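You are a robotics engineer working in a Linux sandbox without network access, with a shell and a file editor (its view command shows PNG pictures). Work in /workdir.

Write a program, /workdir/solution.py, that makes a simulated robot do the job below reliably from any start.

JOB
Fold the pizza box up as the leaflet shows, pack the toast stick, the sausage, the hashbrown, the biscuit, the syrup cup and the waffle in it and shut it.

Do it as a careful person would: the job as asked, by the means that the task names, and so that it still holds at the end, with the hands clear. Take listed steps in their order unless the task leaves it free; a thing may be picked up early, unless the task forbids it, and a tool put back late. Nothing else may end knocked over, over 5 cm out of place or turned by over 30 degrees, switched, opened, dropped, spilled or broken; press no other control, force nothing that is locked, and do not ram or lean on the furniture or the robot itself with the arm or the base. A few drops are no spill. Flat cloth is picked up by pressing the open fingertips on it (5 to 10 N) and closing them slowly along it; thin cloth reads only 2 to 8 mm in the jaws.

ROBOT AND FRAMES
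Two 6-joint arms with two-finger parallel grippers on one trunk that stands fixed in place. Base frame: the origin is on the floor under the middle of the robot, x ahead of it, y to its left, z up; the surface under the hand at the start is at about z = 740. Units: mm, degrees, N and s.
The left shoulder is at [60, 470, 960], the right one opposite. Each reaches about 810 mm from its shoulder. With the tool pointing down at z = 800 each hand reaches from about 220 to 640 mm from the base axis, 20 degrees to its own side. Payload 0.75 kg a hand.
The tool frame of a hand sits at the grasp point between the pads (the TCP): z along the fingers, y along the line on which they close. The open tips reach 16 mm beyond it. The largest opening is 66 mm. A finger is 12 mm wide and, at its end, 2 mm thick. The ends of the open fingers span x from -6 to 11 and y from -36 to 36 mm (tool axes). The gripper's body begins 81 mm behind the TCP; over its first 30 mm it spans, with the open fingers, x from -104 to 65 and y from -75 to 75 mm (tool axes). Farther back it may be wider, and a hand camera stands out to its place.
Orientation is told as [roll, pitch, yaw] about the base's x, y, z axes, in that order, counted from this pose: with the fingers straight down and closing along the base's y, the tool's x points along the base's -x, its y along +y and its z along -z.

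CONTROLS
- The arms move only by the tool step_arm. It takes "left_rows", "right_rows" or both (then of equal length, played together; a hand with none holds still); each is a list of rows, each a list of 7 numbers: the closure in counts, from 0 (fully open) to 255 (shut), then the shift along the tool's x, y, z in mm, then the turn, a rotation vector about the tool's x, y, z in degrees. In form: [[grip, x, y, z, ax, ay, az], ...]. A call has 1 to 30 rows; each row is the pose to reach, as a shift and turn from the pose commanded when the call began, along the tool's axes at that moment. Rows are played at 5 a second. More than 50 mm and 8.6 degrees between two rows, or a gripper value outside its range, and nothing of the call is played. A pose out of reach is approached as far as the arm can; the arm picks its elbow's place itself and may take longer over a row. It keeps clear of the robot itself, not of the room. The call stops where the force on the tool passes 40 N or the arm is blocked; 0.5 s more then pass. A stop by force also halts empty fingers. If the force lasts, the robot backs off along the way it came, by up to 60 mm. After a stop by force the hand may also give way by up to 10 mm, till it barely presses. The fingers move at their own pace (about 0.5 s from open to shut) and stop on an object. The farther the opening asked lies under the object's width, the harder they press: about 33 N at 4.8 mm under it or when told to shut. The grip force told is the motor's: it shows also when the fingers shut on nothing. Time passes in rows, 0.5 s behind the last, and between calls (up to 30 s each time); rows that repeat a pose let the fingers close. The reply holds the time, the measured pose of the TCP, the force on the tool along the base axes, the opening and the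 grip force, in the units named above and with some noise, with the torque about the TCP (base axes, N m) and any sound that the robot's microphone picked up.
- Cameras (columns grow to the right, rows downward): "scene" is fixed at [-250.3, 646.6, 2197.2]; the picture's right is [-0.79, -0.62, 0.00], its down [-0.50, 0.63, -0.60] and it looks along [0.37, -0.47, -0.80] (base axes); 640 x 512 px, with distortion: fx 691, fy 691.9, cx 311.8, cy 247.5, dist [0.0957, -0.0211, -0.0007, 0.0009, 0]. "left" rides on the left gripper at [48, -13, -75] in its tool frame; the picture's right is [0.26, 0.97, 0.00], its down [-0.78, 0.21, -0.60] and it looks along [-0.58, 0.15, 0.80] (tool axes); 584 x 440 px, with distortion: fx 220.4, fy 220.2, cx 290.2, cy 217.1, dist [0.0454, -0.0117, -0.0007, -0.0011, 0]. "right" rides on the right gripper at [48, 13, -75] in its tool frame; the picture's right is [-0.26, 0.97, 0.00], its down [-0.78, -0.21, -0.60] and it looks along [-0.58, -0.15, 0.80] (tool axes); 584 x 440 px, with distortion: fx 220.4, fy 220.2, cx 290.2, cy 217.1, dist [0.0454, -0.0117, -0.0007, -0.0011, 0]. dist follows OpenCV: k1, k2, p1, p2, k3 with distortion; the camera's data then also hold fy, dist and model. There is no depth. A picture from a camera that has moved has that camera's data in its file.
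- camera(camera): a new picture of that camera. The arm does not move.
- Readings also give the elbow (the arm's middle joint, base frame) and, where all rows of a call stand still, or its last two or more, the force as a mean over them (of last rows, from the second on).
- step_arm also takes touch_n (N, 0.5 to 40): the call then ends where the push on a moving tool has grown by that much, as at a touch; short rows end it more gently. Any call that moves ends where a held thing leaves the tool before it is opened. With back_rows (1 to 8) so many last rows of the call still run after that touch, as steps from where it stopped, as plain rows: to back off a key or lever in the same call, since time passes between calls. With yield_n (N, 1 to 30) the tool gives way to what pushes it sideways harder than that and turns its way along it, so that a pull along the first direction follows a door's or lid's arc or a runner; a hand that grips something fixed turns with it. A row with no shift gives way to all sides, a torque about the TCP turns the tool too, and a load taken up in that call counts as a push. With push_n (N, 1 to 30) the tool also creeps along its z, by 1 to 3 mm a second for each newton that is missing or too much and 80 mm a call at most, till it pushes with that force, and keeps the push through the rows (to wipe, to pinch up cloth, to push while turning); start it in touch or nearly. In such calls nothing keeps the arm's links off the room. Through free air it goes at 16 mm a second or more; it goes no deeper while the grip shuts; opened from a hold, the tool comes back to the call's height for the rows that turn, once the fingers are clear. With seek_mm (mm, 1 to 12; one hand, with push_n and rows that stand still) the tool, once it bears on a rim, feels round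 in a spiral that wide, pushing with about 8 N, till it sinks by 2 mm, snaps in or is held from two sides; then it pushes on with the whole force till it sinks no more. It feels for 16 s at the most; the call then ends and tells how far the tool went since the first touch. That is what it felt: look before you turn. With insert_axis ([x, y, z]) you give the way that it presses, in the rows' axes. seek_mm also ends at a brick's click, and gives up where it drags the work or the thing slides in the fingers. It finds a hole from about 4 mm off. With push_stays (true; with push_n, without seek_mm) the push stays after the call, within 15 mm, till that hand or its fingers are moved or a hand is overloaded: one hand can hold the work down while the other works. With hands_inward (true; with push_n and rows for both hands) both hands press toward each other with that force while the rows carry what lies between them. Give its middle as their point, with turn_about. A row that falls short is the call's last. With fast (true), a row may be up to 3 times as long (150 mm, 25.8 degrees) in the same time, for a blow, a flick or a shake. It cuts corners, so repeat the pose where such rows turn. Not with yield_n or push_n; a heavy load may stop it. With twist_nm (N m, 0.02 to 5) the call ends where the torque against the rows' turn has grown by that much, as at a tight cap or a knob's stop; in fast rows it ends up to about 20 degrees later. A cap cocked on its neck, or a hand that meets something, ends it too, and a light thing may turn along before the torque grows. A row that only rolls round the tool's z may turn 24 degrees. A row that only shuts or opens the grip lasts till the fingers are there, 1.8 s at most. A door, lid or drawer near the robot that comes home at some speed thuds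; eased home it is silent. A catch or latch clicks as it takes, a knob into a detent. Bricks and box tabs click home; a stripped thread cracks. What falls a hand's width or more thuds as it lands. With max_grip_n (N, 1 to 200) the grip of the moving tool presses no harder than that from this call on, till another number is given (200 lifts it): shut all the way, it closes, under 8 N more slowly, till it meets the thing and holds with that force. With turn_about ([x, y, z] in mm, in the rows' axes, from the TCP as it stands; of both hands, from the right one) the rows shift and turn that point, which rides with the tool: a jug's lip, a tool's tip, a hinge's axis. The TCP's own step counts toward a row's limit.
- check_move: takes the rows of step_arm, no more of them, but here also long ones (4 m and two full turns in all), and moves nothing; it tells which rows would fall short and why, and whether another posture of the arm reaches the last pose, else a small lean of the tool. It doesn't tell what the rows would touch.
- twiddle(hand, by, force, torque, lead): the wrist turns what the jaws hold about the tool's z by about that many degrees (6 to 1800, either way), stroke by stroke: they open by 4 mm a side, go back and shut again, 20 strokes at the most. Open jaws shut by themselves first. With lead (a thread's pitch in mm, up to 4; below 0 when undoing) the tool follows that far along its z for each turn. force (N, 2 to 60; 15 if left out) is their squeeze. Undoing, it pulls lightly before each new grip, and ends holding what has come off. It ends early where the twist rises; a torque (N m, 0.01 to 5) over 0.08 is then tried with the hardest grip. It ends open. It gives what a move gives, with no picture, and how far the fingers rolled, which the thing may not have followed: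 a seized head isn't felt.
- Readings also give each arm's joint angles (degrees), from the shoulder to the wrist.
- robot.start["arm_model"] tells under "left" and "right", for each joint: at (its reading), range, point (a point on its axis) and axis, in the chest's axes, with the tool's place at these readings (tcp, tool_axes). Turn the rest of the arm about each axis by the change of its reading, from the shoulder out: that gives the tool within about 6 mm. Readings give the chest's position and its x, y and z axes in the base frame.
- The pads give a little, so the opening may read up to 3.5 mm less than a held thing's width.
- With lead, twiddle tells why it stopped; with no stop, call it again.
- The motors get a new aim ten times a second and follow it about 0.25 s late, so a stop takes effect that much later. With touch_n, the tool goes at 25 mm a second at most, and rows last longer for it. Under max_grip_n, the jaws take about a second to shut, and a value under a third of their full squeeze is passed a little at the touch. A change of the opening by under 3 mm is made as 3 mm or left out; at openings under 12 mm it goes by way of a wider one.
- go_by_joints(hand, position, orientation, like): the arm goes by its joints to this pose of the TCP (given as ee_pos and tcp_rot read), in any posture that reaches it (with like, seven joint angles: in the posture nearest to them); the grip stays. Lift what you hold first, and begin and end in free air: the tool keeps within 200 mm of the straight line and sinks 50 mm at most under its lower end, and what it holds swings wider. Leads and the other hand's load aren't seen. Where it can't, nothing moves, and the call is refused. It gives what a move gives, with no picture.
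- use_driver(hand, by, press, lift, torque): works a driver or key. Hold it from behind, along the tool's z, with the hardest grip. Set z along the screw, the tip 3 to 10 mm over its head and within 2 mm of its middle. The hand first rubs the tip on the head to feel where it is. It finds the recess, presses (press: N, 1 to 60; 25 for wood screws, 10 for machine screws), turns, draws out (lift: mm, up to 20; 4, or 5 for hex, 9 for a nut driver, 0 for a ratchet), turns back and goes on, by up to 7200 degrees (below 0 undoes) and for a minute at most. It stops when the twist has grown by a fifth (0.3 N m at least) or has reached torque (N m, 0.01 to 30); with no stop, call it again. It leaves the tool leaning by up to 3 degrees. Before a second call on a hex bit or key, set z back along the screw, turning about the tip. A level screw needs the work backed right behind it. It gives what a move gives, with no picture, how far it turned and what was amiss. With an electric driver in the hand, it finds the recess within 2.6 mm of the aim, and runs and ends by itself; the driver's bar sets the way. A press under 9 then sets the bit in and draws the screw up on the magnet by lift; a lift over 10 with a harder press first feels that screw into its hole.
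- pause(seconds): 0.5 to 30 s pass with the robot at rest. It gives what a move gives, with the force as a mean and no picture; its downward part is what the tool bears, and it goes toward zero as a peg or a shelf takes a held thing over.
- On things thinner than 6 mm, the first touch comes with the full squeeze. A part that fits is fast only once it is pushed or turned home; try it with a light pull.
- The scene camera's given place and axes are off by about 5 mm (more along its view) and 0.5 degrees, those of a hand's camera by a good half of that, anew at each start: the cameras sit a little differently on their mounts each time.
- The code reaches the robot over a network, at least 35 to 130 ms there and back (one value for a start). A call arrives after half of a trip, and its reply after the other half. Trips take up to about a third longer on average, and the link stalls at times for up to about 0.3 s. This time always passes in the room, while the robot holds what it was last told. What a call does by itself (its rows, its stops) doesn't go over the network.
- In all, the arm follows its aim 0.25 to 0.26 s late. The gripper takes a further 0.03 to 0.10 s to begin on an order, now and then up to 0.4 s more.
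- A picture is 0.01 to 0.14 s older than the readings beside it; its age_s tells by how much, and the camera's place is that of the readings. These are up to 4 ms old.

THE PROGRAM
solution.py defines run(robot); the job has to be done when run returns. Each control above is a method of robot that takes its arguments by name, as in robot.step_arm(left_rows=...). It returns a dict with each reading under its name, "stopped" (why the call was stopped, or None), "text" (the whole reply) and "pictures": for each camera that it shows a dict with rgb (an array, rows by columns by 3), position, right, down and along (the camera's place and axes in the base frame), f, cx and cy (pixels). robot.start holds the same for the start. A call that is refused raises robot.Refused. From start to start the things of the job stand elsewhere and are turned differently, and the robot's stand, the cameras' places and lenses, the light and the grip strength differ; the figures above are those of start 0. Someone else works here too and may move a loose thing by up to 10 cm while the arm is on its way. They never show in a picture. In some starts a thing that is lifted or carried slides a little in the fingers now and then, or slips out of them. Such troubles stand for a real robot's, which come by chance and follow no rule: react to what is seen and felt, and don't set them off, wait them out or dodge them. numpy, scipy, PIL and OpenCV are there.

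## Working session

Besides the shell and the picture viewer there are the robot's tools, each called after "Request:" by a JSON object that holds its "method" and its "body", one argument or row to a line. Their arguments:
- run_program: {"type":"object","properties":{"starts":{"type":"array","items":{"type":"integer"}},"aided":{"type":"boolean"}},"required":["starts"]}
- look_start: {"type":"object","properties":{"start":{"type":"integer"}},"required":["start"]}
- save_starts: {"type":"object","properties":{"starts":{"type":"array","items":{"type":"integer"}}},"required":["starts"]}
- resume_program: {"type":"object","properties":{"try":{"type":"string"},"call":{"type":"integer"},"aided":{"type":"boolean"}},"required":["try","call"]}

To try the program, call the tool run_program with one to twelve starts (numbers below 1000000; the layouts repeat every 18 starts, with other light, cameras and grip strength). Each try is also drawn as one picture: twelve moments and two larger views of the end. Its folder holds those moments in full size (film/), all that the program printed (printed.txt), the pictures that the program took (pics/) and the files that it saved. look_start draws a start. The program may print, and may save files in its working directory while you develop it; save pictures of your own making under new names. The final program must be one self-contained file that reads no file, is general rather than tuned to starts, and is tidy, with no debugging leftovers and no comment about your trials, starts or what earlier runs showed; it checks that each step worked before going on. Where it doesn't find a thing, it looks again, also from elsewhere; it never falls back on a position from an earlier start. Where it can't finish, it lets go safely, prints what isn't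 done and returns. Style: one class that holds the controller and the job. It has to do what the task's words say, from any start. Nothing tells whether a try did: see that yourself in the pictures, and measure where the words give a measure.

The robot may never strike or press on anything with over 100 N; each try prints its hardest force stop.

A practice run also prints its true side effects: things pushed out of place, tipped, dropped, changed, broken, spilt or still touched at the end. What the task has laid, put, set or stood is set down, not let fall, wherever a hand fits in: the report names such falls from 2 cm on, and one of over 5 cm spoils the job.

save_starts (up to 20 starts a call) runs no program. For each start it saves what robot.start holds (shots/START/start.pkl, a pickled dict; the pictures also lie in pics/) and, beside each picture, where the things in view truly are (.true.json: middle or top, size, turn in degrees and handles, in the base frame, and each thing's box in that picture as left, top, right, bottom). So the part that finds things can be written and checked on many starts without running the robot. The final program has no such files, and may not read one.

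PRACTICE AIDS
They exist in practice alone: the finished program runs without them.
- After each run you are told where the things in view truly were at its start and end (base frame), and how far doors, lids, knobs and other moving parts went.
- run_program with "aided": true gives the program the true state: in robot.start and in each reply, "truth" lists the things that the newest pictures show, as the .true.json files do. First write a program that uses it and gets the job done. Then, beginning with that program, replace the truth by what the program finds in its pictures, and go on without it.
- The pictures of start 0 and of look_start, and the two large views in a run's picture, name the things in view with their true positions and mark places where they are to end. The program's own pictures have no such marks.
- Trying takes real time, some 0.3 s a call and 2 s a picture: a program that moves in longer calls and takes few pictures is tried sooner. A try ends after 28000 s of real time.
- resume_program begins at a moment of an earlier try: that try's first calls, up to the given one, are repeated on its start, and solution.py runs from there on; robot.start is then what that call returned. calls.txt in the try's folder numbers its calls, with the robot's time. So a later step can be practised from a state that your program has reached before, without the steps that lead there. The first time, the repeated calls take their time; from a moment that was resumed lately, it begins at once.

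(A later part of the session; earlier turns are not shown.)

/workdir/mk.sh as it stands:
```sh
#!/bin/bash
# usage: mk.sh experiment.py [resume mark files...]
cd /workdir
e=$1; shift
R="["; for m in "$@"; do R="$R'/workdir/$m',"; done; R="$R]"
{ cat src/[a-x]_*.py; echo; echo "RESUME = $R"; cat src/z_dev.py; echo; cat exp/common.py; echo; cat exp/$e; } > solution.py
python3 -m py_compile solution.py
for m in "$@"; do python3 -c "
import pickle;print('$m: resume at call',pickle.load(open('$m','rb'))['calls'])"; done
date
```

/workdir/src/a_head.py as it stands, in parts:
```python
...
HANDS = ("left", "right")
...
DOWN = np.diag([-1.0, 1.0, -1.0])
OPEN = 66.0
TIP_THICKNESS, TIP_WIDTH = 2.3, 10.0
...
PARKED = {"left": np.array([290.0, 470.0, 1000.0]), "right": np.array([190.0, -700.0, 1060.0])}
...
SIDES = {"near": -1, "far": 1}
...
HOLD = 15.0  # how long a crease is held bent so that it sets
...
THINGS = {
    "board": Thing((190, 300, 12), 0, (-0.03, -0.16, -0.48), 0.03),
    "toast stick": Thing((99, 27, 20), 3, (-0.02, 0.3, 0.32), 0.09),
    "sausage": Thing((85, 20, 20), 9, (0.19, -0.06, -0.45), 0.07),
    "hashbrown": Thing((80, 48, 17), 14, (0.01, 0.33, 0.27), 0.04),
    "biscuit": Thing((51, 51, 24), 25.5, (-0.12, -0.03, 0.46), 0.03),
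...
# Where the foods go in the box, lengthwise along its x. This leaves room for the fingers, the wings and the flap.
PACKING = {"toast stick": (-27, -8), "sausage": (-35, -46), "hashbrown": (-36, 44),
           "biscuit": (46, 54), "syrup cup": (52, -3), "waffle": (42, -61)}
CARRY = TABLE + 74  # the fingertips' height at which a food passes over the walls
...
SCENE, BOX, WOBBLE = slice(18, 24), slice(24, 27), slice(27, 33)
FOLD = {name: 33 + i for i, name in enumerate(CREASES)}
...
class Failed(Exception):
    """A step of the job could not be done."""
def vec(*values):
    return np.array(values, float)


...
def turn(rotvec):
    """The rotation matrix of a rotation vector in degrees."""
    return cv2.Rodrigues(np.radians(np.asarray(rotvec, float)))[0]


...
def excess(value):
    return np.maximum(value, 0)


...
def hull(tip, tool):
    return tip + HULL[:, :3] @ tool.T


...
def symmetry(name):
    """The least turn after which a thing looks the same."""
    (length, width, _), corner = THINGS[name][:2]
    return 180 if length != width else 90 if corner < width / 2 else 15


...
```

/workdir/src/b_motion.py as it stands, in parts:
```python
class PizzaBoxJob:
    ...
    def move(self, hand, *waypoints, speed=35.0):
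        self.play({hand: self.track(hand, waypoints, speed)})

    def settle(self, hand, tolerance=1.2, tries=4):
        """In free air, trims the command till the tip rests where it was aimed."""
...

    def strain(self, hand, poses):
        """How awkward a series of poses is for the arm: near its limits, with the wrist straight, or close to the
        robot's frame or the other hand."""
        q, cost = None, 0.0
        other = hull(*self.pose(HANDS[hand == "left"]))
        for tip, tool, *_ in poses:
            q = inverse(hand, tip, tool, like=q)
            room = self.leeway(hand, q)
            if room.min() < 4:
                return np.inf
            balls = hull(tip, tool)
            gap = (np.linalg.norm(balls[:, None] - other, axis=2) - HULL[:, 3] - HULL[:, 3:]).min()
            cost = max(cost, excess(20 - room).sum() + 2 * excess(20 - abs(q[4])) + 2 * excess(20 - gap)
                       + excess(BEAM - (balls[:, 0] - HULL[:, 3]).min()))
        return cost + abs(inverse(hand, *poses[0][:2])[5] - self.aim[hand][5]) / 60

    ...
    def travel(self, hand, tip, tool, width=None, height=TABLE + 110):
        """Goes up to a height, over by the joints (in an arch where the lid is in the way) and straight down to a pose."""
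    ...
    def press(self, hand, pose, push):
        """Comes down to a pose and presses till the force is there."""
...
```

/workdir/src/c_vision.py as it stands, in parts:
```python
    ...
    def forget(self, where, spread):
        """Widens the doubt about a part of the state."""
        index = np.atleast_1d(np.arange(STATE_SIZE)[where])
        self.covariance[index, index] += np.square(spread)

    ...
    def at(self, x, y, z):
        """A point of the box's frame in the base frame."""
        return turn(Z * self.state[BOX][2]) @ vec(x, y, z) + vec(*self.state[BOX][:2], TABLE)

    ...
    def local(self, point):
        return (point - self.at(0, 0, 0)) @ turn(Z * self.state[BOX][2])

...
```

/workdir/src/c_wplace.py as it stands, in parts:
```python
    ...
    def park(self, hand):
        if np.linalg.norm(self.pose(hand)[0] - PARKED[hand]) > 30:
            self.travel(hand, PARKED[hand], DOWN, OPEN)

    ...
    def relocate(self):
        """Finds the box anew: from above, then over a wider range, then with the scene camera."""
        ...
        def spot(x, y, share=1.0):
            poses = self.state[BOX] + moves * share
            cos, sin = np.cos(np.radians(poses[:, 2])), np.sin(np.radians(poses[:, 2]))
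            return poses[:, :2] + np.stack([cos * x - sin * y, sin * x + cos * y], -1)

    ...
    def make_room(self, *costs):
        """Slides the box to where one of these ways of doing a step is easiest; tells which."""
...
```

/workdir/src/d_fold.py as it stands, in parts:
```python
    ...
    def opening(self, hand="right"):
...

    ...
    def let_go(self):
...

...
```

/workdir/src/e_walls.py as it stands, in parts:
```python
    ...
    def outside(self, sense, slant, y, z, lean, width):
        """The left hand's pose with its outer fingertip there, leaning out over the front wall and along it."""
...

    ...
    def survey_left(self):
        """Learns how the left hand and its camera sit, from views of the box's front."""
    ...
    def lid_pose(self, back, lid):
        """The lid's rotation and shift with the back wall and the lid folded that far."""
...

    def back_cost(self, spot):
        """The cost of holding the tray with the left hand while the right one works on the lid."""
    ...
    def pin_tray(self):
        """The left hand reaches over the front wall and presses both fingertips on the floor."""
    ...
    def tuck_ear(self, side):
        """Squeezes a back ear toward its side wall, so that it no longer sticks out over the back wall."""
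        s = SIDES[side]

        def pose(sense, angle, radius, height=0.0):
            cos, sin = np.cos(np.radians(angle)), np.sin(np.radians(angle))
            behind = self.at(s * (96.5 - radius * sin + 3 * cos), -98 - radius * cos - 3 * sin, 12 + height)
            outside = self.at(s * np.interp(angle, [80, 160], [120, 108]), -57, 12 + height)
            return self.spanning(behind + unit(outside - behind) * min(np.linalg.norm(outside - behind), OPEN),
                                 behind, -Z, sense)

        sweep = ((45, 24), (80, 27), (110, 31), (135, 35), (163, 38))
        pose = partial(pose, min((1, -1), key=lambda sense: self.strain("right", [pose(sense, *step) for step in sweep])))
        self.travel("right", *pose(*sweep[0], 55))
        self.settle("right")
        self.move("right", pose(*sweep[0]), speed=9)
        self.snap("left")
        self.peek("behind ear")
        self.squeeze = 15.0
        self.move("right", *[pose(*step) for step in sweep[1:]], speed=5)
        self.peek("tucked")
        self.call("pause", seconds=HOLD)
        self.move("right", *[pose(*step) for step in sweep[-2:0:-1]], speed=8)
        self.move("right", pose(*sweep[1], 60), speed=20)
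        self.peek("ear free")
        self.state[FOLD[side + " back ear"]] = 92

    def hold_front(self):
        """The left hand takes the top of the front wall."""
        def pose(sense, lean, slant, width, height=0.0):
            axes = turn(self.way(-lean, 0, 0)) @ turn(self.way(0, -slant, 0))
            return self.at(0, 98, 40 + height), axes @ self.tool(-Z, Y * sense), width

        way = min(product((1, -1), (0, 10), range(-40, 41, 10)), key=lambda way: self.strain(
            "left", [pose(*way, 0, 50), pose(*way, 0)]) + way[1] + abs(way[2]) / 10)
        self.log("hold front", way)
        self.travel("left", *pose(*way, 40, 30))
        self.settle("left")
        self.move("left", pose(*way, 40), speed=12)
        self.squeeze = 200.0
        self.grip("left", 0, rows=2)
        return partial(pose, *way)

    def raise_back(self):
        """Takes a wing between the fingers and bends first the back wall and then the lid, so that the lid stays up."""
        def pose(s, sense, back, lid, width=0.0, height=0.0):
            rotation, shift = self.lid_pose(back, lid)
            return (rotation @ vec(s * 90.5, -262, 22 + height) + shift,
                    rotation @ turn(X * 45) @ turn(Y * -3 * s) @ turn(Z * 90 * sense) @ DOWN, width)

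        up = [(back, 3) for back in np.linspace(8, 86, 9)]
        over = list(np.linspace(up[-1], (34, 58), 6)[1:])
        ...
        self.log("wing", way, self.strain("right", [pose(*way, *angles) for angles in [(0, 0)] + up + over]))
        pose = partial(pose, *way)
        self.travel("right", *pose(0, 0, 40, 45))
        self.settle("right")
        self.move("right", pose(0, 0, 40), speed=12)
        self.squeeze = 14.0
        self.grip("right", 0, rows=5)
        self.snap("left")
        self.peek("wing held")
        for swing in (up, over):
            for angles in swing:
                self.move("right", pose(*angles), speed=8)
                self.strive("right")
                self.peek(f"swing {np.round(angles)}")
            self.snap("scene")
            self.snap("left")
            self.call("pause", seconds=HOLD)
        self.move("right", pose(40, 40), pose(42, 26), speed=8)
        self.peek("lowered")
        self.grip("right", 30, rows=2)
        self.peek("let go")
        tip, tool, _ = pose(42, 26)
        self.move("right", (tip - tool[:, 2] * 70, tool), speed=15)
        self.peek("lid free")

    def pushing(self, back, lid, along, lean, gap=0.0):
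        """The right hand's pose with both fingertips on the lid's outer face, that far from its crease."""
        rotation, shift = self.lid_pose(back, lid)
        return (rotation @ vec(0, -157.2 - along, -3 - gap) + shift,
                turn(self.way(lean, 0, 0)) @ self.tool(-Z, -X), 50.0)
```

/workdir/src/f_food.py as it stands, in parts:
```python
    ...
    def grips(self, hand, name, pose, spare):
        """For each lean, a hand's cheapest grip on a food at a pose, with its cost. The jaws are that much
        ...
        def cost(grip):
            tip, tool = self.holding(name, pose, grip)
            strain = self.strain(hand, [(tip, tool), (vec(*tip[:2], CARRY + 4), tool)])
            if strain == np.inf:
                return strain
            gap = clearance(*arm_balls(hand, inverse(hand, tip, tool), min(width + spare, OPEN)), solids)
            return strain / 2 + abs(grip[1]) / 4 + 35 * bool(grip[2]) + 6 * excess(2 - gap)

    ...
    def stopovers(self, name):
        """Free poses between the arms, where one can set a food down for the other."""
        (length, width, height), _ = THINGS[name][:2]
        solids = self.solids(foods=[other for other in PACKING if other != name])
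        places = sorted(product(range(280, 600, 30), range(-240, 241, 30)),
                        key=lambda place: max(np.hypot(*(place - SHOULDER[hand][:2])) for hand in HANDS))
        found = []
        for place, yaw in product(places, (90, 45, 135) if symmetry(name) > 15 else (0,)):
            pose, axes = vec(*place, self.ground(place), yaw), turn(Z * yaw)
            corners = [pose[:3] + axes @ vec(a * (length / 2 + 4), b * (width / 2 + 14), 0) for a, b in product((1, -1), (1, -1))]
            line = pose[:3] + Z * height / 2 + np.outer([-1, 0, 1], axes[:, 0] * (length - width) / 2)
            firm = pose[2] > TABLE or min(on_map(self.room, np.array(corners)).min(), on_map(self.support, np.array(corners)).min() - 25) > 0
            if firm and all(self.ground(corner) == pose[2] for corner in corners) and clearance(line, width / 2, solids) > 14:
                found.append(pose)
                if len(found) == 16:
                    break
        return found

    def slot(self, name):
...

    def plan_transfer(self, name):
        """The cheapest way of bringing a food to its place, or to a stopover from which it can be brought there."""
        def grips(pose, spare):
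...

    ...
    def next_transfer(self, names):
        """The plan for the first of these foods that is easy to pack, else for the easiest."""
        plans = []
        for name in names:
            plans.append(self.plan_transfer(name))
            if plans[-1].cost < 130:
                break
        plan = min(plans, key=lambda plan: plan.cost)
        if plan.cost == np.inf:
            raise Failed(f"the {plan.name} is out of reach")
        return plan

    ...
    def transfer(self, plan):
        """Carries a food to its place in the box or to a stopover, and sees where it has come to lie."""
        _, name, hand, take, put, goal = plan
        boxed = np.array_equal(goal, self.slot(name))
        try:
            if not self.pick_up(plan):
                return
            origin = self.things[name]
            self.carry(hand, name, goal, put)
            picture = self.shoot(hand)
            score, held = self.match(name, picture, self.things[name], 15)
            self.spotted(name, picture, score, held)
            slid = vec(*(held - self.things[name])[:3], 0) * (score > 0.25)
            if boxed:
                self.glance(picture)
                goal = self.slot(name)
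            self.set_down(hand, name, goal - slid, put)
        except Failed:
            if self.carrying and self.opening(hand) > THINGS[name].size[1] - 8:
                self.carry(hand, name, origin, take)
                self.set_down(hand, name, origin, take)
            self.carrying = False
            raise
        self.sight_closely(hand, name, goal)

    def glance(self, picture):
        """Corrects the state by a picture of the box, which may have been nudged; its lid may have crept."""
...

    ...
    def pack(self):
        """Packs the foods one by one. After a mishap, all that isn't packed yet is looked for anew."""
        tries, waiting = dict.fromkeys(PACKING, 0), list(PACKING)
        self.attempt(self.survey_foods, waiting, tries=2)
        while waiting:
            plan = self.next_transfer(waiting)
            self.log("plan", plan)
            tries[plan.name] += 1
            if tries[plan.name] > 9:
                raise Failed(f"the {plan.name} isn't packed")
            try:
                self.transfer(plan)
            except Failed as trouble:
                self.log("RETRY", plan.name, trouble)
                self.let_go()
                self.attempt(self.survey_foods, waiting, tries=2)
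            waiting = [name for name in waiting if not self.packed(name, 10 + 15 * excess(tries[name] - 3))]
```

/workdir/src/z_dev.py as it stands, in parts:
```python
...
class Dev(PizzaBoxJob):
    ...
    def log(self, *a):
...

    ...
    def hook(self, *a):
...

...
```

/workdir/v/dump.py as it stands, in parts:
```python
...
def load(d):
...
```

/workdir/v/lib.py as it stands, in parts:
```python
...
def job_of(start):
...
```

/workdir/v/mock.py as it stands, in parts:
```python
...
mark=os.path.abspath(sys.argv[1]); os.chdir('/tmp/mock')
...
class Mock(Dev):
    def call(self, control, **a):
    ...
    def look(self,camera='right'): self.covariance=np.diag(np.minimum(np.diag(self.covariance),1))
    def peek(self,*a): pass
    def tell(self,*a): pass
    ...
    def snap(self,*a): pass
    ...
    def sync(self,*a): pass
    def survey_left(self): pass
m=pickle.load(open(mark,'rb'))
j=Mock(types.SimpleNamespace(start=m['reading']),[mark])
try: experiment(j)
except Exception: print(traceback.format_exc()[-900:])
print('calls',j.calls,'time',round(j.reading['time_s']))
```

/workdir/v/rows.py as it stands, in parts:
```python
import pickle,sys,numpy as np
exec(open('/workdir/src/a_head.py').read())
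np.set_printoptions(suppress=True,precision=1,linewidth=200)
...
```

```bash
cd /workdir && cp -r src src_old9 && python3 - <<'E'
import re
p='src/e_walls.py'; s=open(p).read()
a=s.index("    def hold_front(self):"); b=s.index("    def raise_back(self):")
s=s[:a]+s[b:]
a=s.index("    def pushing(self, back, lid, along")
s=s[:a]+'''    def lid_angle(self):
        """How far the lid has turned from the table; it is shut at 180."""
        return self.state[FOLD["back"]] + self.state[FOLD["lid"]]

    def expect_lid(self, back, lid):
        self.state[[FOLD["back"], FOLD["lid"]]] = back, lid
        self.forget([FOLD["back"], FOLD["lid"]], [4, 15])
        self.forget(BOX, [6, 6, 2])

    def pushing(self, sense, angle, gap=0.0):
        """The right hand's pose with both fingertips on the lid's outer face, when the lid has turned that far."""
        back = np.interp(angle, [0, 65, 130, 165], [0, 35, 78, 89])
        rotation, shift = self.lid_pose(back, angle - back)
        along, lean = (np.interp(angle, [90, 140], ends) for ends in ((155, 110), (8, 20)))
        return (rotation @ vec(0, -157.2 - along, 4 - gap) + shift,
                turn(self.way(lean, 0, 0)) @ self.tool(-Z, X * sense), 50.0)

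    def guiding(self, sense, slant, lean, y, z):
        """The left hand's pose with the back of its inner fingertip there, before the flap."""
        tip, tool, width = self.outside(sense, slant, y, z, lean, OPEN)
        return tip + tool[:, 1] * sense * (OPEN + TIP_THICKNESS), tool, width

    def shut_lid(self):
        """The right hand pushes the lid over and down, while the left one guides the flap in behind the front wall."""
        rotation, shift = self.lid_pose(*self.state[[FOLD["back"], FOLD["lid"]]])
        edge = rotation @ vec(0, -346, 0) + shift
        angles = np.linspace(min(self.lid_angle() + 8, 140), 155, 8)
        sense = min((1, -1), key=lambda sense: self.strain("right", [self.pushing(sense, a) for a in (*angles, 180)]))
        pushing = partial(self.pushing, sense)
        tuck = ((140, 125), (122, 116), (84, 66))
        way = min(product((1, -1), range(-24, 25, 8), (30, 38)), key=lambda way: self.strain(
            "left", [self.guiding(*way, *place) for place in tuck]) + abs(way[1]) / 2 + way[2])
        guiding = partial(self.guiding, *way)
        self.log("shut", sense, way, self.lid_angle())
        self.travel("left", *guiding(*tuck[0]))
        self.glance(self.shoot("left"))
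        behind = edge + self.way(0, -45, -22) if self.lid_angle() < 100 else pushing(angles[0], 50)[0]
        self.travel("right", behind, *pushing(angles[0])[1:], height=edge[2] + 70)
        for angle in angles:
            self.move("right", pushing(angle), speed=8)
            self.peek(f"push {angle:.0f}", "left")
        self.settle("right", tries=2)
        self.move("left", guiding(*tuck[1]), speed=8)
        self.settle("left")
        self.snap("left", "before")
        self.hook("tuck", guiding)
        self.move("left", guiding(*tuck[2]), speed=4)
        self.settle("left", tries=2)
        self.snap("left", "tucked"); self.tell("tucked", "left")
        for angle in (162, 168, 174):
            self.move("right", pushing(angle), speed=3)
            self.peek(f"push {angle:.0f}", "left")
        self.snap("left", "in")
        self.move("left", guiding(105, 72), guiding(140, 100), speed=8)
        self.peek("left off", "left")
        self.press("right", pushing(180), 6)
        self.peek("pressed", "left")
        self.call("pause", seconds=HOLD)
        self.move("right", pushing(180, 14), speed=3)
        self.peek("eased", "left")
        self.move("right", pushing(180, 100), speed=15)
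        self.peek("released", "left")
        self.expect_lid(88, 91)
'''
s=s.replace('''        self.snap("left")
        self.peek("wing held")
''','''        self.peek("wing held")
        if not 0.8 < self.opening() < 5:
            raise Failed("the wing isn't between the fingers")
''').replace('''            self.snap("scene")
            self.snap("left")
            self.call("pause", seconds=HOLD)''','''            self.call("pause", seconds=HOLD)''').replace('''        self.peek("lid free")
''','''        self.peek("lid free")
        self.expect_lid(35, 30)
''').replace('''        self.snap("left")
        self.peek("behind ear")''','''        self.peek("behind ear")''')
open(p,'w').write(s)
E
cat > exp/e21.py <<'E'
def experiment(j):
    j.sync("right"); j.cheat = True
    j.relocate()
    j.make_room(lambda spot: j.back_cost(spot) + 3 * excess(np.abs((spot(0, 1) - spot(0, 0))[:, 0]) * 57 - 12))
    j.travel("right", j.at(0, -200, 150), DOWN)
    pose = j.pin_tray()
    tool = j.tool(-Z, X if j.strain("right", [(j.at(0, -340, 14), j.tool(-Z, X))]) < j.strain("right", [(j.at(0, -340, 14), j.tool(-Z, -X))]) else -X)
    j.travel("right", j.at(0, -315, 16), tool, 40)
    for y in (-358, -366, -374, -380):
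        j.move("right", (j.at(0, y, 16), tool), speed=4); j.peek(f"unbend {y}")
        j.call("pause", seconds=6)
        j.move("right", (j.at(0, -330, 16), tool), speed=8); j.snap("right"); j.tell("unbent")
        if j.angles().get("flap", 0) < 68: break
    j.move("right", (j.at(0, -310, 90), tool), speed=15)
    j.state[FOLD["flap"]] = j.angles().get("flap", 62)
    for side in SIDES: j.tuck_ear(side)
    j.raise_back()
    j.move("left", pose(8), speed=4); j.move("left", pose(75), speed=20)
    j.cheat = False
    j.mark("back")
    try:
        j.pack()
    except Exception:
        j.log(traceback.format_exc()); j.let_go()
    for hand in HANDS: j.park(hand)
    j.snap("scene")
    j.mark("packed")
    j.shut_lid()
    j.call("pause", seconds=10); j.peek("rested", "left")
    j.snap("left", "end")
    for hand in HANDS: j.park(hand)
    j.look("scene"); j.log("lid", j.lid_angle())
E
python3 - <<'E'
p='/workdir/v/mock.py'; s=open(p).read()
s=s.replace("    def survey_left(self): pass\n",'''    def survey_left(self): pass
    def shoot(self,name): return dict(name=name)
    def observe(self,p): self.look()
    def spotted(self,*a): pass
    def match(self,name,picture,near,span):
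        if name not in self.things:
            t=self.truth[name]; self.things[name]=vec(*t['centre'][:2],t['foot_top_z'][0],t['yaw'])
        return 0.5,self.things[name].copy()
    def sight(self,name,picture,near,span):
        self.match(name,picture,near,span); return True
    def grip(self,hand,width,rows=1):
        super().grip(hand,width,rows)
        if self.squeeze==4 and width==0: self.reading[hand+'_width']=self.food_width
    def pick_up(self,plan):
        self.food_width=THINGS[plan.name].size[1]; return super().pick_up(plan)
''')
open(p,'w').write(s)
E
./mk.sh e21.py runs/061_start12/mark_end.pkl && time python3 v/mock.py runs/061_start12/mark_end.pkl; cut -c1-200 /tmp/mock/log.txt | tail -40
```

```text
runs/061_start12/mark_end.pkl: resume at call 628
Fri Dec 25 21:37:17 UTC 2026
calls 703 time 1569
[629 1318s] place [48. 36.  6.] 40 22 now 165 room 28
[634 1331s] place [0. 0. 0.] 22 22 now 22 room 28
[635 1333s] pin tray (1, 30, 38, 10)
[654 1413s] wing (-1, -1) 2.550897706746958
[678 1481s] MARK back call 678
[680 1491s] Traceback (most recent call last):
  File "<string>", line 2028, in experiment
  File "<string>", line 1791, in pack
  File "<string>", line 1187, in attempt
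  File "<string>", line 1607, in survey_foods
  File "/workdir/v/mock.py", line 34, in match
    t=self.truth[name]; self.things[name]=vec(*t['centre'][:2],t['foot_top_z'][0],t['yaw'])
      ~~~~~~~~~~^^^^^^
KeyError: 'board'

[680 1491s] MARK packed call 680
[680 1491s] shut -1 (1, 0, 30) 65.0
[703 1569s] lid 179.0
real	0m2.512s
user	0m2.455s
sys	0m0.135s
```

```bash
cd /workdir && python3 -c "
import pickle;m=pickle.load(open('runs/061_start12/mark_end.pkl','rb'));print(list(m['truth']));print(m['truth']['waffle']);print([k for k in m])"; cat v/g5.py
```

```text
['pizza box', 'toast stick', 'pizza box inside', 'sausage', 'hashbrown', 'biscuit', 'syrup cup', 'waffle', 'pizza box right front ear', 'serving board', 'pizza box inner wall', 'pizza box wall top', 'pizza box front wall', 'pizza box right side', 'pizza box left front ear', 'pizza box right back ear', 'pizza box lid', 'pizza box lid flap', 'pizza box right lid wing', 'pizza box left lid wing', 'pizza box back wall', 'pizza box left back ear', 'pizza box left side', 'orange napkin', 'box leaflet']
{'name': 'waffle', 'centre': [625.0, 246.0, 760.0], 'size': [55.0, 55.0, 17.0], 'yaw': -34.0, 'tilt': 0, 'foot_top_z': [752.0, 769.0], 'call': 628}
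['reading', 'state', 'covariance', 'camera_shift', 'command', 'aim', 'trend', 'trim', 'effort', 'width', 'force', 'load', 'squeeze', 'carrying', 'room', 'support', 'calls', 'truth', 'shots', 'slowed', 'cheat']
exec(open('/workdir/v/lib.py').read())
import time
ARR={'toast stick':(0,-115,2),'sausage':(-10,-55,-3),'hashbrown':(-45,25,88),'biscuit':(45,25,0),'syrup cup':(-45,120,0),'waffle':(45,112,3)}
PizzaBoxJob.log=lambda *a:None
def layout(k):
    st=pickle.load(open(f'/workdir/shots/{k}/start.pkl','rb')); j=job_of(st); t={}
    for f in glob.glob(f'/workdir/shots/{k}/pics/*.true.json'):
        d=json.load(open(f)); t.update({x['name']:x for x in (d if isinstance(d,list) else d['things'])})
    if 'serving board' in t: b=t['serving board']; c,yaw=vec(*b['centre']),b['yaw']
    else:
        n=next(n for n in ARR if n in t); yaw=t[n]['yaw']-ARR[n][2]; c=vec(*t[n]['centre'])-turn(Z*yaw)@vec(*ARR[n][:2],0)
    j.things={n:vec(*(c+turn(Z*yaw)@vec(*a[:2],0))[:2],752,yaw+a[2]) for n,a in ARR.items()}; j.things['board']=vec(*c[:2],740,yaw)
    p=dict(st['pictures']['scene'],name='scene'); j.find_blank(p)
    fs=[d for d in sorted(glob.glob('/workdir/runs/068_*')) if int(d[-3:])%18==k]
    if fs:
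        p=pickle.load(open(sorted(glob.glob(fs[0]+'/shot*.pkl'))[0],'rb'))[0]; j.map_table([p])
    else:
        j.map_table([p]); edge=int(np.median([np.argmax(j.support[:,i]>0) for i in range(130,170)]))
        g=np.stack(np.meshgrid(*[MAP_CORNER[i]+np.arange(0,MAP_SIZE[i],MAP_STEP) for i in (0,1)],indexing='ij'),-1)
        bd=outline_distance((g-c[:2])@turn(Z*yaw)[:2,:2],(190,300),0)<0
        left=(g[...,1]>-120)&(g[...,0]<edge*5+410)
        j.room=depth_map(((j.room>0)|left)&~bd); j.support=depth_map(((j.support>0)|left&(g[...,0]>edge*5))&~bd)
    j.covariance[:]=np.eye(STATE_SIZE)*0.1
    for h in HANDS: j.aim[h]=inverse(h,PARKED[h],DOWN)
    j.pose=lambda h:(PARKED[h],DOWN)
    return j
if __name__=='__main__':
  mirror=int(sys.argv[1])
  for n in PACKING: PACKING[n]=(PACKING[n][0]*mirror,PACKING[n][1])
  for k in eval(sys.argv[2]):
    j=layout(k); t0=time.time()
    for n in CREASES: j.state[FOLD[n]]=0 if n in('back','lid') else 65 if n=='flap' else 90
    for _ in range(3): j.state[BOX]=j.best_place([j.back_cost])[0]
    j.state[FOLD['back']],j.state[FOLD['lid']]=35,30
    out=[]
    waiting=list(PACKING)
    for _ in range(20):
        if not waiting: break
        try: pl=j.next_transfer(waiting)
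        except Failed as e: out.append('FAIL'+str(e)); break
        n=pl.name; j.things[n]=pl.goal; done=np.array_equal(pl.goal,j.slot(n))
        out.append(f"{n[:2]}:{pl.hand[0].upper()}{pl.cost:.0f}/{pl.take[1]}"+'r'*bool(pl.take[2])+'p'*bool(pl.put[2])+('' if done else {740:'>t',743:'>x',752:'>b'}[int(pl.goal[2])]))
        if done: waiting.remove(n)
    print(k,j.state[BOX].astype(int),int(np.linalg.norm(j.at(0,0,0)[:2]-SHOULDER['left'][:2])),' '.join(out),int(time.time()-t0),flush=True)
```

```bash
cd /workdir && sed -i "s/t=self.truth\[name\]; self.things/t=self.truth[name.replace('board','serving board')]; self.things/" v/mock.py && time python3 v/mock.py runs/061_start12/mark_end.pkl; cut -c1-200 /tmp/mock/log.txt | tail -40
```

```text
calls 803 time 1803
[629 1318s] place [48. 36.  6.] 40 22 now 165 room 28
[634 1331s] place [0. 0. 0.] 22 22 now 22 room 28
[635 1333s] pin tray (1, 30, 38, 10)
[654 1413s] wing (-1, -1) 2.550897706746958
[678 1481s] MARK back call 678
[680 1491s] plan Transfer(cost=np.float64(58.408715913833895), name='toast stick', hand='left', take=(0, -22, np.float64(0.0)), put=(180, -22, np.float64(0.0)), goal=array([370., -90., 743., 135.]))
[691 1513s] plan Transfer(cost=np.float64(102.13974878663225), name='toast stick', hand='right', take=(0, -32, np.float64(0.0)), put=(180, -32, np.float64(0.0)), goal=array([ 368.1, -119.8,  743. ,   
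[704 1544s] plan Transfer(cost=np.float64(116.62948305604665), name='hashbrown', hand='left', take=(180, 32, np.float64(0.0)), put=(180, 32, np.float64(7.291666666666667)), goal=array([356.2, -68.4, 7
[717 1577s] plan Transfer(cost=np.float64(22.86609217464705), name='biscuit', hand='left', take=(0, -22, np.float64(0.0)), put=(285, -22, np.float64(0.0)), goal=array([437.5, -53.7, 743. ,   3.3]))
[728 1601s] plan Transfer(cost=np.float64(140.96432014656736), name='syrup cup', hand='left', take=(0, 0, np.float64(0.0)), put=(270, 0, np.float64(0.0)), goal=array([340.,  30., 740.,   0.]))
[739 1623s] plan Transfer(cost=np.float64(82.2399975867485), name='syrup cup', hand='right', take=(90, -12, np.float64(0.0)), put=(60, -12, np.float64(0.0)), goal=array([ 446.7, -110.2,  743. ,    3.3
[752 1654s] plan Transfer(cost=np.float64(131.00689516578075), name='waffle', hand='left', take=(0, -12, np.float64(0.0)), put=(270, -12, np.float64(0.0)), goal=array([460.,  90., 752.,  45.]))
[765 1683s] plan Transfer(cost=np.float64(147.2996975091387), name='waffle', hand='right', take=(0, -32, np.float64(6.363636363636363)), put=(270, -32, np.float64(0.0)), goal=array([ 440.1, -168.7,  7
[778 1717s] Traceback (most recent call last):
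  File "<string>", line 2028, in experiment
  File "<string>", line 1793, in pack
  File "<string>", line 1702, in next_transfer
Failed: the sausage is out of reach

[780 1725s] MARK packed call 780
[780 1725s] shut -1 (1, 0, 30) 65.0
[803 1803s] lid 179.0
real	0m16.761s
user	0m16.701s
sys	0m0.102s
```

```bash
cd /workdir && python3 -c "
import pickle;m=pickle.load(open('runs/061_start12/mark_end.pkl','rb'))
for k,t in m['truth'].items():
    if 'pizza' not in k: print(k,t['centre'],t['yaw'],t.get('foot_top_z'),t['call'])"; cat v/lib.py | head -30
```

```text
toast stick [453.0, 91.0, 762.0] -35.0 [752.0, 772.0] 628
sausage [481.0, 145.0, 762.0] -40.0 [752.0, 772.0] 628
hashbrown [501.0, 230.0, 760.0] 51.0 [752.0, 769.0] 628
biscuit [573.0, 176.0, 764.0] -37.0 [752.0, 776.0] 628
syrup cup [558.0, 306.0, 763.0] -37.0 [752.0, 774.0] 628
waffle [625.0, 246.0, 760.0] -34.0 [752.0, 769.0] 628
serving board [522.0, 183.0, 746.0] -37.0 [740.0, 752.0] 617
import glob,pickle,sys,json,types
exec(''.join(open(f).read()+'\n' for f in sorted(glob.glob('/workdir/src/[a-x]_*.py'))))
np.set_printoptions(suppress=True, precision=2, linewidth=200)
def job_of(start):
    return PizzaBoxJob(types.SimpleNamespace(start=start))
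def shot(run, k=0):
    f=sorted(glob.glob(f'/workdir/runs/{run}/shot*.pkl'))[k] if isinstance(k,int) else f'/workdir/runs/{run}/shot{k}.pkl'
    pic,state,cov,shift,truth,calls=pickle.load(open(f,'rb'))
    j=job_of({}); j.state,j.covariance,j.camera_shift=state,cov,shift
    return j,pic,truth
def truth_of(k):
    d=json.load(open(glob.glob(f'/workdir/shots/{k}/pics/*scene.true.json')[0]))
    return {t['name']:t for t in (d if isinstance(d,list) else d['things'])}Traceback (most recent call last):
  File "<string>", line 4, in <module>
    if 'pizza' not in k: print(k,t['centre'],t['yaw'],t.get('foot_top_z'),t['call'])
                                             ~^^^^^^^
KeyError: 'yaw'
```

```bash
cd /workdir && cat > /tmp/dbg.py <<'E'
exec(open('/workdir/v/lib.py').read())
m=pickle.load(open('/tmp/mock/mark_packed.pkl','rb'))
j=job_of({}); j.__dict__.update(m)
n='sausage'
print(j.things[n], j.slot(n))
for what,pose,spare in (('take',j.things[n],16),('put',j.slot(n),7)):
    for h in HANDS: print(what,h,{l:round(c[0]) if c[0]<1e9 else None for l,c in j.grips(h,n,pose,spare).items()})
for pose in j.stopovers(n):
    print(pose,[[round(c[0]) if c[0]<1e9 else None for l,c in j.grips(h,n,pose,16).items()] for h in HANDS])
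print(j.plan_transfer(n))
E
python3 /tmp/dbg.py
```

```text
[481. 145. 752. -40.] [ 362.35 -158.15  743.      3.3 ]
take left {0: 1, 12: 10, -12: 3, 22: 42, -22: 6, 32: 25, -32: 19, 40: 34}
take right {0: None, 12: None, -12: None, 22: None, -22: None, 32: None, -32: None, 40: None}
put left {0: None, 12: None, -12: None, 22: None, -22: None, 32: None, -32: None, 40: None}
put right {0: 1, 12: 4, -12: 4, 22: 6, -22: 6, 32: 9, -32: 10, 40: 28}
[460.  90. 752. 135.] [[4, 43, 3, 42, 6, 45, 16, 33], [None, None, None, None, None, None, None, None]]
[430. 120. 752. 135.] [[0, 7, 3, 42, 6, 28, 22, 51], [None, None, None, None, None, None, None, None]]
[550. -30. 740.  45.] [[None, None, None, None, None, None, None, None], [None, None, None, None, None, 72, 63, 99]]
[580.   0. 740.  45.] [[None, None, None, None, None, None, None, None], [None, None, None, None, None, None, None, None]]
[520. -60. 740.  90.] [[None, None, None, None, None, None, None, None], [103, 100, 99, 100, 99, 104, 102, 104]]
[490.  90. 752.  90.] [[7, 7, 6, 8, 7, 9, 9, 11], [None, None, None, None, None, None, None, None]]
[490.  90. 752.  45.] [[7, 10, 10, 13, 13, 49, 47, 53], [None, None, None, None, None, None, None, None]]
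[490.  90. 752. 135.] [[7, 43, 4, 42, 6, 19, 12, 28], [None, None, None, None, None, None, None, None]]
[460. 120. 752.  90.] [[2, 4, 3, 6, 6, 9, 9, 11], [None, None, None, None, None, None, None, None]]
[460. 120. 752.  45.] [[2, 5, 5, 8, 8, 12, 12, 15], [None, None, None, None, None, None, None, None]]
[460. 120. 752. 135.] [[1, 10, 3, 15, 6, 21, 18, 28], [None, None, None, None, None, None, None, None]]
[580. -30. 740.  90.] [[None, None, None, None, None, None, None, None], [None, None, None, None, None, None, None, None]]
[580. -30. 740.  45.] [[None, None, None, None, None, None, None, None], [None, None, None, None, None, None, 27, 163]]
[580. -30. 740. 135.] [[None, None, None, None, None, None, None, None], [None, None, None, None, None, None, None, None]]
[550. -60. 740.  90.] [[None, None, None, None, None, None, None, None], [None, 46, 45, 47, 46, 50, 49, 93]]
[550. -60. 740.  45.] [[None, None, None, None, None, None, None, None], [None, None, None, 53, 12, 58, 57, 59]]
Transfer(cost=np.float64(inf), name='sausage', hand='left', take=(0, 0, np.int64(0)), put=(0, 0, np.int64(-13)), goal=array([ 362.35, -158.15,  743.  ,    3.3 ]))
```

```bash
cd /workdir && python3 - <<'E'
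p='src/f_food.py'; s=open(p).read()
s=s.replace("(90, 45, 135) if symmetry(name) > 15 else (0,)","range(0, symmetry(name), 45)").replace("if len(found) == 16:","if len(found) == 30:").replace("plans[-1].cost < 130","plans[-1].cost < 190")
open(p,'w').write(s)
p='v/g5.py'; s=open(p).read()
s=s.replace("""  mirror=int(sys.argv[1])
  for n in PACKING: PACKING[n]=(PACKING[n][0]*mirror,PACKING[n][1])
""","""  if sys.argv[1]=='B': PACKING.update({"toast stick": (-30, -52), "sausage": (-35, -11), "hashbrown": (-36, 44),"biscuit": (54, -60), "syrup cup": (50, -4), "waffle": (44, 53)})
""")
open(p,'w').write(s)
E
(python3 v/g5.py A '[0,1,3,4,10,11,12,14,16]' > /tmp/A.txt &  python3 v/g5.py B '[0,1,3,4,10,11,12,14,16]' > /tmp/B.txt; wait); cat /tmp/A.txt; echo; cat /tmp/B.txt
```

```text
0 [ 329 -203   27] 724 to:R15/-12 sa:R22/22 ha:L70/0>b ha:R28/12 bi:R14/-12 sy:L63/-12>b sy:R9/-12 wa:R45/32 6
1 [393 -43   3] 612 to:L19/22 sa:L52/0>x sa:R6/0 ha:L20/0 bi:L14/-12 sy:L19/-22 wa:L124/40p 4
3 [ 397 -116    6] 676 to:R42/0r sa:L57/0>b sa:R16/22 ha:L74/0>b ha:R33/12 bi:L24/-22 sy:L56/0>b sy:R16/-22 wa:L71/0>b wa:R31/12 8
4 [ 402 -106    0] 670 to:L58/-22>x to:R1/0 sa:L53/0>t sa:R12/-12 ha:L43/22 bi:L26/22 sy:R32/-32 wa:R40/22 3
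10 [ 376 -161    0] 706 to:R23/-32 sa:R26/-32 ha:L77/0>b ha:R37/-22 bi:R18/-22 sy:L64/-12>b sy:R16/22 wa:R81/-32r 7
11 [ 387 -129    3] 682 to:L64/32>x to:R1/0 sa:L69/32>x sa:R2/0 ha:L111/-22p bi:R28/40 sy:R34/-32 wa:R36/-22 4
12 [ 365 -154   27] 694 to:L73/32>x to:R1/0 sa:L50/0>t sa:R8/0 ha:L138/40p>t ha:R33/-12 bi:L23/-22 sy:L48/0>t sy:R4/0 wa:L72/-12>t wa:R20/0 7
14 [ 369 -162    6] 704 to:L80/40>x to:R1/0 sa:L71/0>b sa:R27/-32 ha:L88/0>b ha:R46/-32 bi:L56/32 sy:L74/0>b sy:R32/-32 wa:L88/-12>b wa:R36/-22 10
16 [ 341 -130   27] 663 to:L46/0>t to:R4/0 sa:L44/0>t sa:R2/0 ha:L59/0>t ha:R19/0 bi:L16/-12 sy:L42/0>t sy:R1/0 wa:L57/0>t wa:R17/0 9

0 [ 329 -203   27] 724 to:R17/-12 sa:R22/22 ha:L70/0>b ha:R28/12 bi:R15/-12 sy:L63/-12>b sy:R9/-12 wa:R54/-32 6
1 [393 -43   3] 612 to:L52/0>x to:R6/0 sa:L19/22 ha:L20/0 bi:L38/40 sy:L18/-22 wa:L36/-12 4
3 [ 397 -116    6] 676 to:R42/0r sa:L57/0>b sa:R16/22 ha:L74/0>b ha:R33/12 bi:L56/0>b bi:R16/22 sy:L55/0>b sy:R15/-22 wa:L49/22 10
4 [ 402 -106    0] 670 to:L58/-22>x to:R1/0 sa:L53/0>t sa:R12/-12 ha:L43/22 sy:R25/-32 bi:L93/-12>b bi:R41/40 wa:R48/-22 8
10 [ 376 -161    0] 706 to:R24/-32 sa:R25/-32 ha:L77/0>b ha:R37/-22 bi:R19/22 sy:L64/-12>b sy:R15/-22 wa:L86/32p 7
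11 [ 387 -129    3] 682 to:L64/32>x to:R1/0 sa:L57/-22>x sa:R1/0 ha:L111/-22p bi:R36/40 sy:R24/-32 wa:R45/-22 4
12 [ 365 -154   27] 694 to:L73/32>x to:R1/0 sa:L50/0>t sa:R8/0 ha:L98/32>x ha:R33/22 bi:L56/-12>t bi:R6/0 sy:L48/0>t sy:R4/0 wa:L48/-22 8
14 [ 369 -162    6] 704 to:L80/40>x to:R1/0 sa:L69/0>b sa:R25/-32 ha:L88/0>b ha:R46/-32 bi:L74/-12>b bi:R23/32 sy:L66/0>b sy:R24/-32 wa:L59/32 9
16 [ 341 -130   27] 663 to:L46/0>t to:R4/0 sa:L44/0>t sa:R2/0 ha:L59/0>t ha:R19/0 bi:L46/0>t bi:R6/0 sy:L39/-32 wa:L37/-12 7
```

```bash
cd /workdir && python3 - <<'E'
p='src/a_head.py'; s=open(p).read()
a=s.index('PACKING = {'); b=s.index('CARRY =')
s=s[:a]+'''PACKING = {"toast stick": (-30, -52), "sausage": (-35, -11), "hashbrown": (-36, 44),
           "biscuit": (53, -60), "syrup cup": (50, -4), "waffle": (44, 52)}
'''+s[b:]
open(p,'w').write(s)
E
./mk.sh e21.py runs/061_start12/mark_end.pkl && time python3 v/mock.py runs/061_start12/mark_end.pkl; sed 's/np.float64//g' /tmp/mock/log.txt | cut -c1-170 | tail -22
```

```text
runs/061_start12/mark_end.pkl: resume at call 628
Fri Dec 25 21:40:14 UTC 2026
calls 830 time 1873
[629 1318s] place [48. 36.  6.] 40 22 now 165 room 28
[634 1331s] place [0. 0. 0.] 22 22 now 22 room 28
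[635 1333s] pin tray (1, 30, 38, 10)
[654 1413s] wing (-1, -1) 2.550897706746958
[678 1481s] MARK back call 678
[680 1491s] plan Transfer(cost=(58.44039414342257), name='toast stick', hand='left', take=(0, -22, (0.0)), put=(180, -22, (0.0)), goal=array([370., -90., 743., 135.]))
[691 1513s] plan Transfer(cost=(96.9975169584051), name='toast stick', hand='right', take=(0, -32, (0.0)), put=(180, -32, (0.0)), goal=array([ 367.7, -163.9,  743. ,    3
[704 1544s] plan Transfer(cost=(78.33526653953967), name='sausage', hand='left', take=(180, 32, np.int64(0)), put=(0, 32, np.int64(0)), goal=array([340., -90., 743.,  90.
[717 1576s] plan Transfer(cost=(108.03874069697449), name='sausage', hand='right', take=(0, -12, np.int64(0)), put=(180, -12, np.int64(0)), goal=array([ 360.3, -123.2,  7
[730 1609s] plan Transfer(cost=(144.85040494057975), name='hashbrown', hand='left', take=(0, -12, (0.0)), put=(0, -12, (-7.291666666666667)), goal=array([356.2, -68.4, 74
[743 1639s] plan Transfer(cost=(114.57981524853722), name='biscuit', hand='left', take=(165, 12, (0.0)), put=(60, 12, (0.0)), goal=array([340.,  30., 740.,   0.]))
[754 1662s] plan Transfer(cost=(68.19255381460633), name='biscuit', hand='right', take=(90, -22, (0.0)), put=(330, -22, (0.0)), goal=array([ 451. , -167.1,  743. ,    3.3
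[767 1696s] plan Transfer(cost=(49.57030193205403), name='syrup cup', hand='left', take=(15, 0, (0.0)), put=(300, 0, (0.0)), goal=array([340.,  30., 740.,   0.]))
[780 1727s] plan Transfer(cost=(81.91192151542751), name='syrup cup', hand='right', take=(105, -22, (0.0)), put=(75, -22, (0.0)), goal=array([ 444.8, -111.3,  743. ,    3
[793 1758s] plan Transfer(cost=(71.8682091098688), name='waffle', hand='left', take=(180, 32, (0.0)), put=(90, 32, (0.0)), goal=array([435.6, -55.8, 743. ,   3.3]))
[807 1795s] MARK packed call 807
[807 1795s] shut -1 (1, 0, 30) 65.0
[830 1873s] lid 179.0
real	0m25.647s
user	0m25.616s
sys	0m0.086s
```

```bash
cd /workdir && python3 - <<'E'
p='src/b_motion.py'; s=open(p).read()
s=s.replace('''    def strain(self, hand, poses):
        """How awkward a series of poses is for the arm: near its limits, with the wrist straight, or close to the
        robot's frame or the other hand."""
        q, cost = None, 0.0
        other = hull(*self.pose(HANDS[hand == "left"]))
''','''    def strain(self, hand, poses, alone=False):
        """How awkward a series of poses is for the arm: near its limits, with the wrist straight, or close to the
        robot's frame or the other hand, which is parked for work done alone."""
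        q, cost, other = None, 0.0, HANDS[hand == "left"]
        other = hull(*((PARKED[other], DOWN) if alone else self.pose(other)))
''')
open(p,'w').write(s)
p='src/f_food.py'; s=open(p).read()
s=s.replace("(vec(*tip[:2], CARRY + 4), tool)])","(vec(*tip[:2], CARRY + 4), tool)], alone=True)")
s=s.replace('self.log("plan", plan)','self.log("plan", round(plan.cost), plan.name, plan.hand, vec(*plan.take), vec(*plan.put), self.local(plan.goal[:3]))')
s=s.replace('''        try:
            if not self.pick_up(plan):
                return
            origin = self.things[name]
''','''        origin = self.things[name]
        try:
            if not self.pick_up(plan):
                return
            origin = self.things[name]
''')
open(p,'w').write(s)
E
./mk.sh e21.py runs/061_start12/mark_end.pkl && time python3 v/mock.py runs/061_start12/mark_end.pkl; sed 's/np.float64//g' /tmp/mock/log.txt | cut -c1-170 | tail -22
```

```text
runs/061_start12/mark_end.pkl: resume at call 628
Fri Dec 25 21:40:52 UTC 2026
calls 831 time 1877
[629 1318s] place [48. 36.  6.] 40 22 now 165 room 28
[634 1331s] place [0. 0. 0.] 22 22 now 22 room 28
[635 1333s] pin tray (1, 30, 38, 10)
[654 1413s] wing (-1, -1) 2.550897706746958
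[678 1481s] MARK back call 678
[680 1491s] plan 58 toast stick left [  0. -22.   0.] [180. -22.   0.] [-23.4  21.6   3. ]
[691 1513s] plan 1 toast stick right [0. 0. 0.] [180.   0.   0.] [-30. -52.   3.]
[704 1545s] plan 57 sausage left [  0. -22.   0.] [180. -22.   0.] [-53.4  23.3   3. ]
[717 1575s] plan 1 sausage right [0. 0. 0.] [180.   0.   0.] [-35. -11.   3.]
[730 1608s] plan 101 hashbrown left [ 0. 12.  0.] [180.   12.    7.3] [-36.  44.   3.]
[744 1643s] plan 60 biscuit left [  0. -12.   0.] [240. -12.   0.] [-46.5 143.1   0. ]
[755 1668s] plan 9 biscuit right [120.   0.   0.] [135.   0.   0.] [ 53. -60.   3.]
[768 1700s] plan 50 syrup cup left [15.  0.  0.] [300.   0.   0.] [-46.5 143.1   0. ]
[781 1732s] plan 8 syrup cup right [120.   0.   0.] [120.   0.   0.] [50. -4.  3.]
[794 1763s] plan 48 waffle left [180.  22.   0.] [90. 22.  0.] [44. 52.  3.]
[808 1800s] MARK packed call 808
[808 1800s] shut -1 (1, 0, 30) 65.0
[831 1877s] lid 179.0
real	0m10.629s
user	0m10.734s
sys	0m0.088s
```

Request:
{"method": "resume_program", "body": {
  "try": "061_start12",
  "call": 628,
  "aided": true
}}

```text
start 12: the program ran to its end; ended at 1588 s after 100 calls; force stops 1, the hardest at 40 N; side effects: go board was pushed out of place; go box lid is still touched; go box roll is still touched; picture: runs/069_start12/film.png
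truly, at the start (base frame, mm): pizza box middle [543.0, -251.0, 741.0], turned -175.0 degrees; toast stick middle [453.0, 91.0, 762.0], turned -35.0 degrees; pizza box inside top [543.0, -253.0, 743.0], turned -175.0 degrees; sausage middle [481.0, 145.0, 762.0], turned -40.0 degrees; hashbrown middle [501.0, 230.0, 760.0], turned 51.0 degrees; biscuit middle [573.0, 176.0, 764.0], turned -37.0 degrees; syrup cup middle [558.0, 306.0, 763.0], turned -37.0 degrees; waffle middle [625.0, 246.0, 760.0], turned -34.0 degrees; pizza box right front ear middle [410.0, -134.0, 741.0], turned to -0.0 degrees (shut 90.0, open 0.0); serving board middle [522.0, 183.0, 746.0], turned -37.0 degrees; pizza box inner wall middle [528.0, -64.0, 741.0], turned to -0.0 degrees (shut 90.0, open 0.0); pizza box wall top middle [531.0, -94.0, 741.0], turned to -0.0 degrees (shut 90.0, open 0.0); pizza box front wall middle [533.0, -123.0, 741.0], turned to -0.0 degrees (shut 90.0, open 0.0); pizza box right side middle [420.0, -261.0, 741.0], turned to 0.0 degrees (shut 90.0, open 0.0); pizza box left front ear middle [656.0, -114.0, 741.0], turned to -0.0 degrees (shut 90.0, open 0.0); pizza box right back ear middle [431.0, -388.0, 741.0], turned to 0.0 degrees (shut 90.0, open 0.0)
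truly, at the end (base frame, mm): pizza box middle [396.0, -17.0, 741.0], turned 179.0 degrees; toast stick middle [478.0, 135.0, 762.0], turned -32.0 degrees; pizza box inside top [396.0, -19.0, 743.0], turned 179.0 degrees; sausage middle [502.0, 189.0, 762.0], turned -37.0 degrees; hashbrown middle [518.0, 275.0, 760.0], turned 54.0 degrees; biscuit middle [592.0, 224.0, 764.0], turned -34.0 degrees; syrup cup middle [571.0, 353.0, 763.0], turned -34.0 degrees; waffle middle [641.0, 296.0, 760.0], turned -31.0 degrees; pizza box lid middle [395.0, -66.0, 865.0], turned to 55.5 degrees (shut 90.0, open 0.0); pizza box wall top middle [399.0, 81.0, 795.0], turned to 85.4 degrees (shut 90.0, open 0.0); pizza box inner wall middle [398.0, 77.0, 769.0], turned to 93.8 degrees (shut 90.0, open 0.0); pizza box front wall middle [399.0, 84.0, 768.0], turned to 89.5 degrees (shut 90.0, open 0.0); pizza box left lid wing middle [480.0, -51.0, 854.0], turned to 110.0 degrees (shut 90.0, open 0.0); pizza box back wall middle [393.0, -125.0, 767.0], turned to 76.9 degrees (shut 90.0, open 0.0); pizza box left back ear middle [471.0, -95.0, 768.0], turned to 140.1 degrees (shut 90.0, open 0.0); pizza box left side middle [492.0, -20.0, 768.0], turned to 91.3 degrees (shut 90.0, open 0.0)
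truly, parts that move: pizza box right front ear turns from 90 (shut) to 0 (open) degrees: -0 at the start, -0 to -0 on the way, -0 at the end; pizza box inner wall turns from 90 (shut) to 0 (open) degrees: -0 at the start, -0 to 93.8 on the way, 93.8 at the end; pizza box wall top turns from 90 (shut) to 0 (open) degrees: -0 at the start, -0 to 86 on the way, 85.4 at the end; pizza box front wall turns from 90 (shut) to 0 (open) degrees: -0 at the start, -0 to 89.5 on the way, 89.5 at the end; pizza box right side turns from 90 (shut) to 0 (open) degrees: 0 at the start, 0 to 89 on the way, 89 at the end; pizza box left front ear turns from 90 (shut) to 0 (open) degrees: -0 at the start, -0 to 89.6 on the way, 89.6 at the end; pizza box right back ear turns from 90 (shut) to 0 (open) degrees: 0 at the start, 0 to 92.8 on the way, 92.8 at the end; pizza box left back ear turns from 90 (shut) to 0 (open) degrees: 73.7 at the start, 73.6 to 140.3 on the way, 140.1 at the end
on the tool passed its limit at 40 N (the readings are from after the stop); the commanded pose is now the measured one
```

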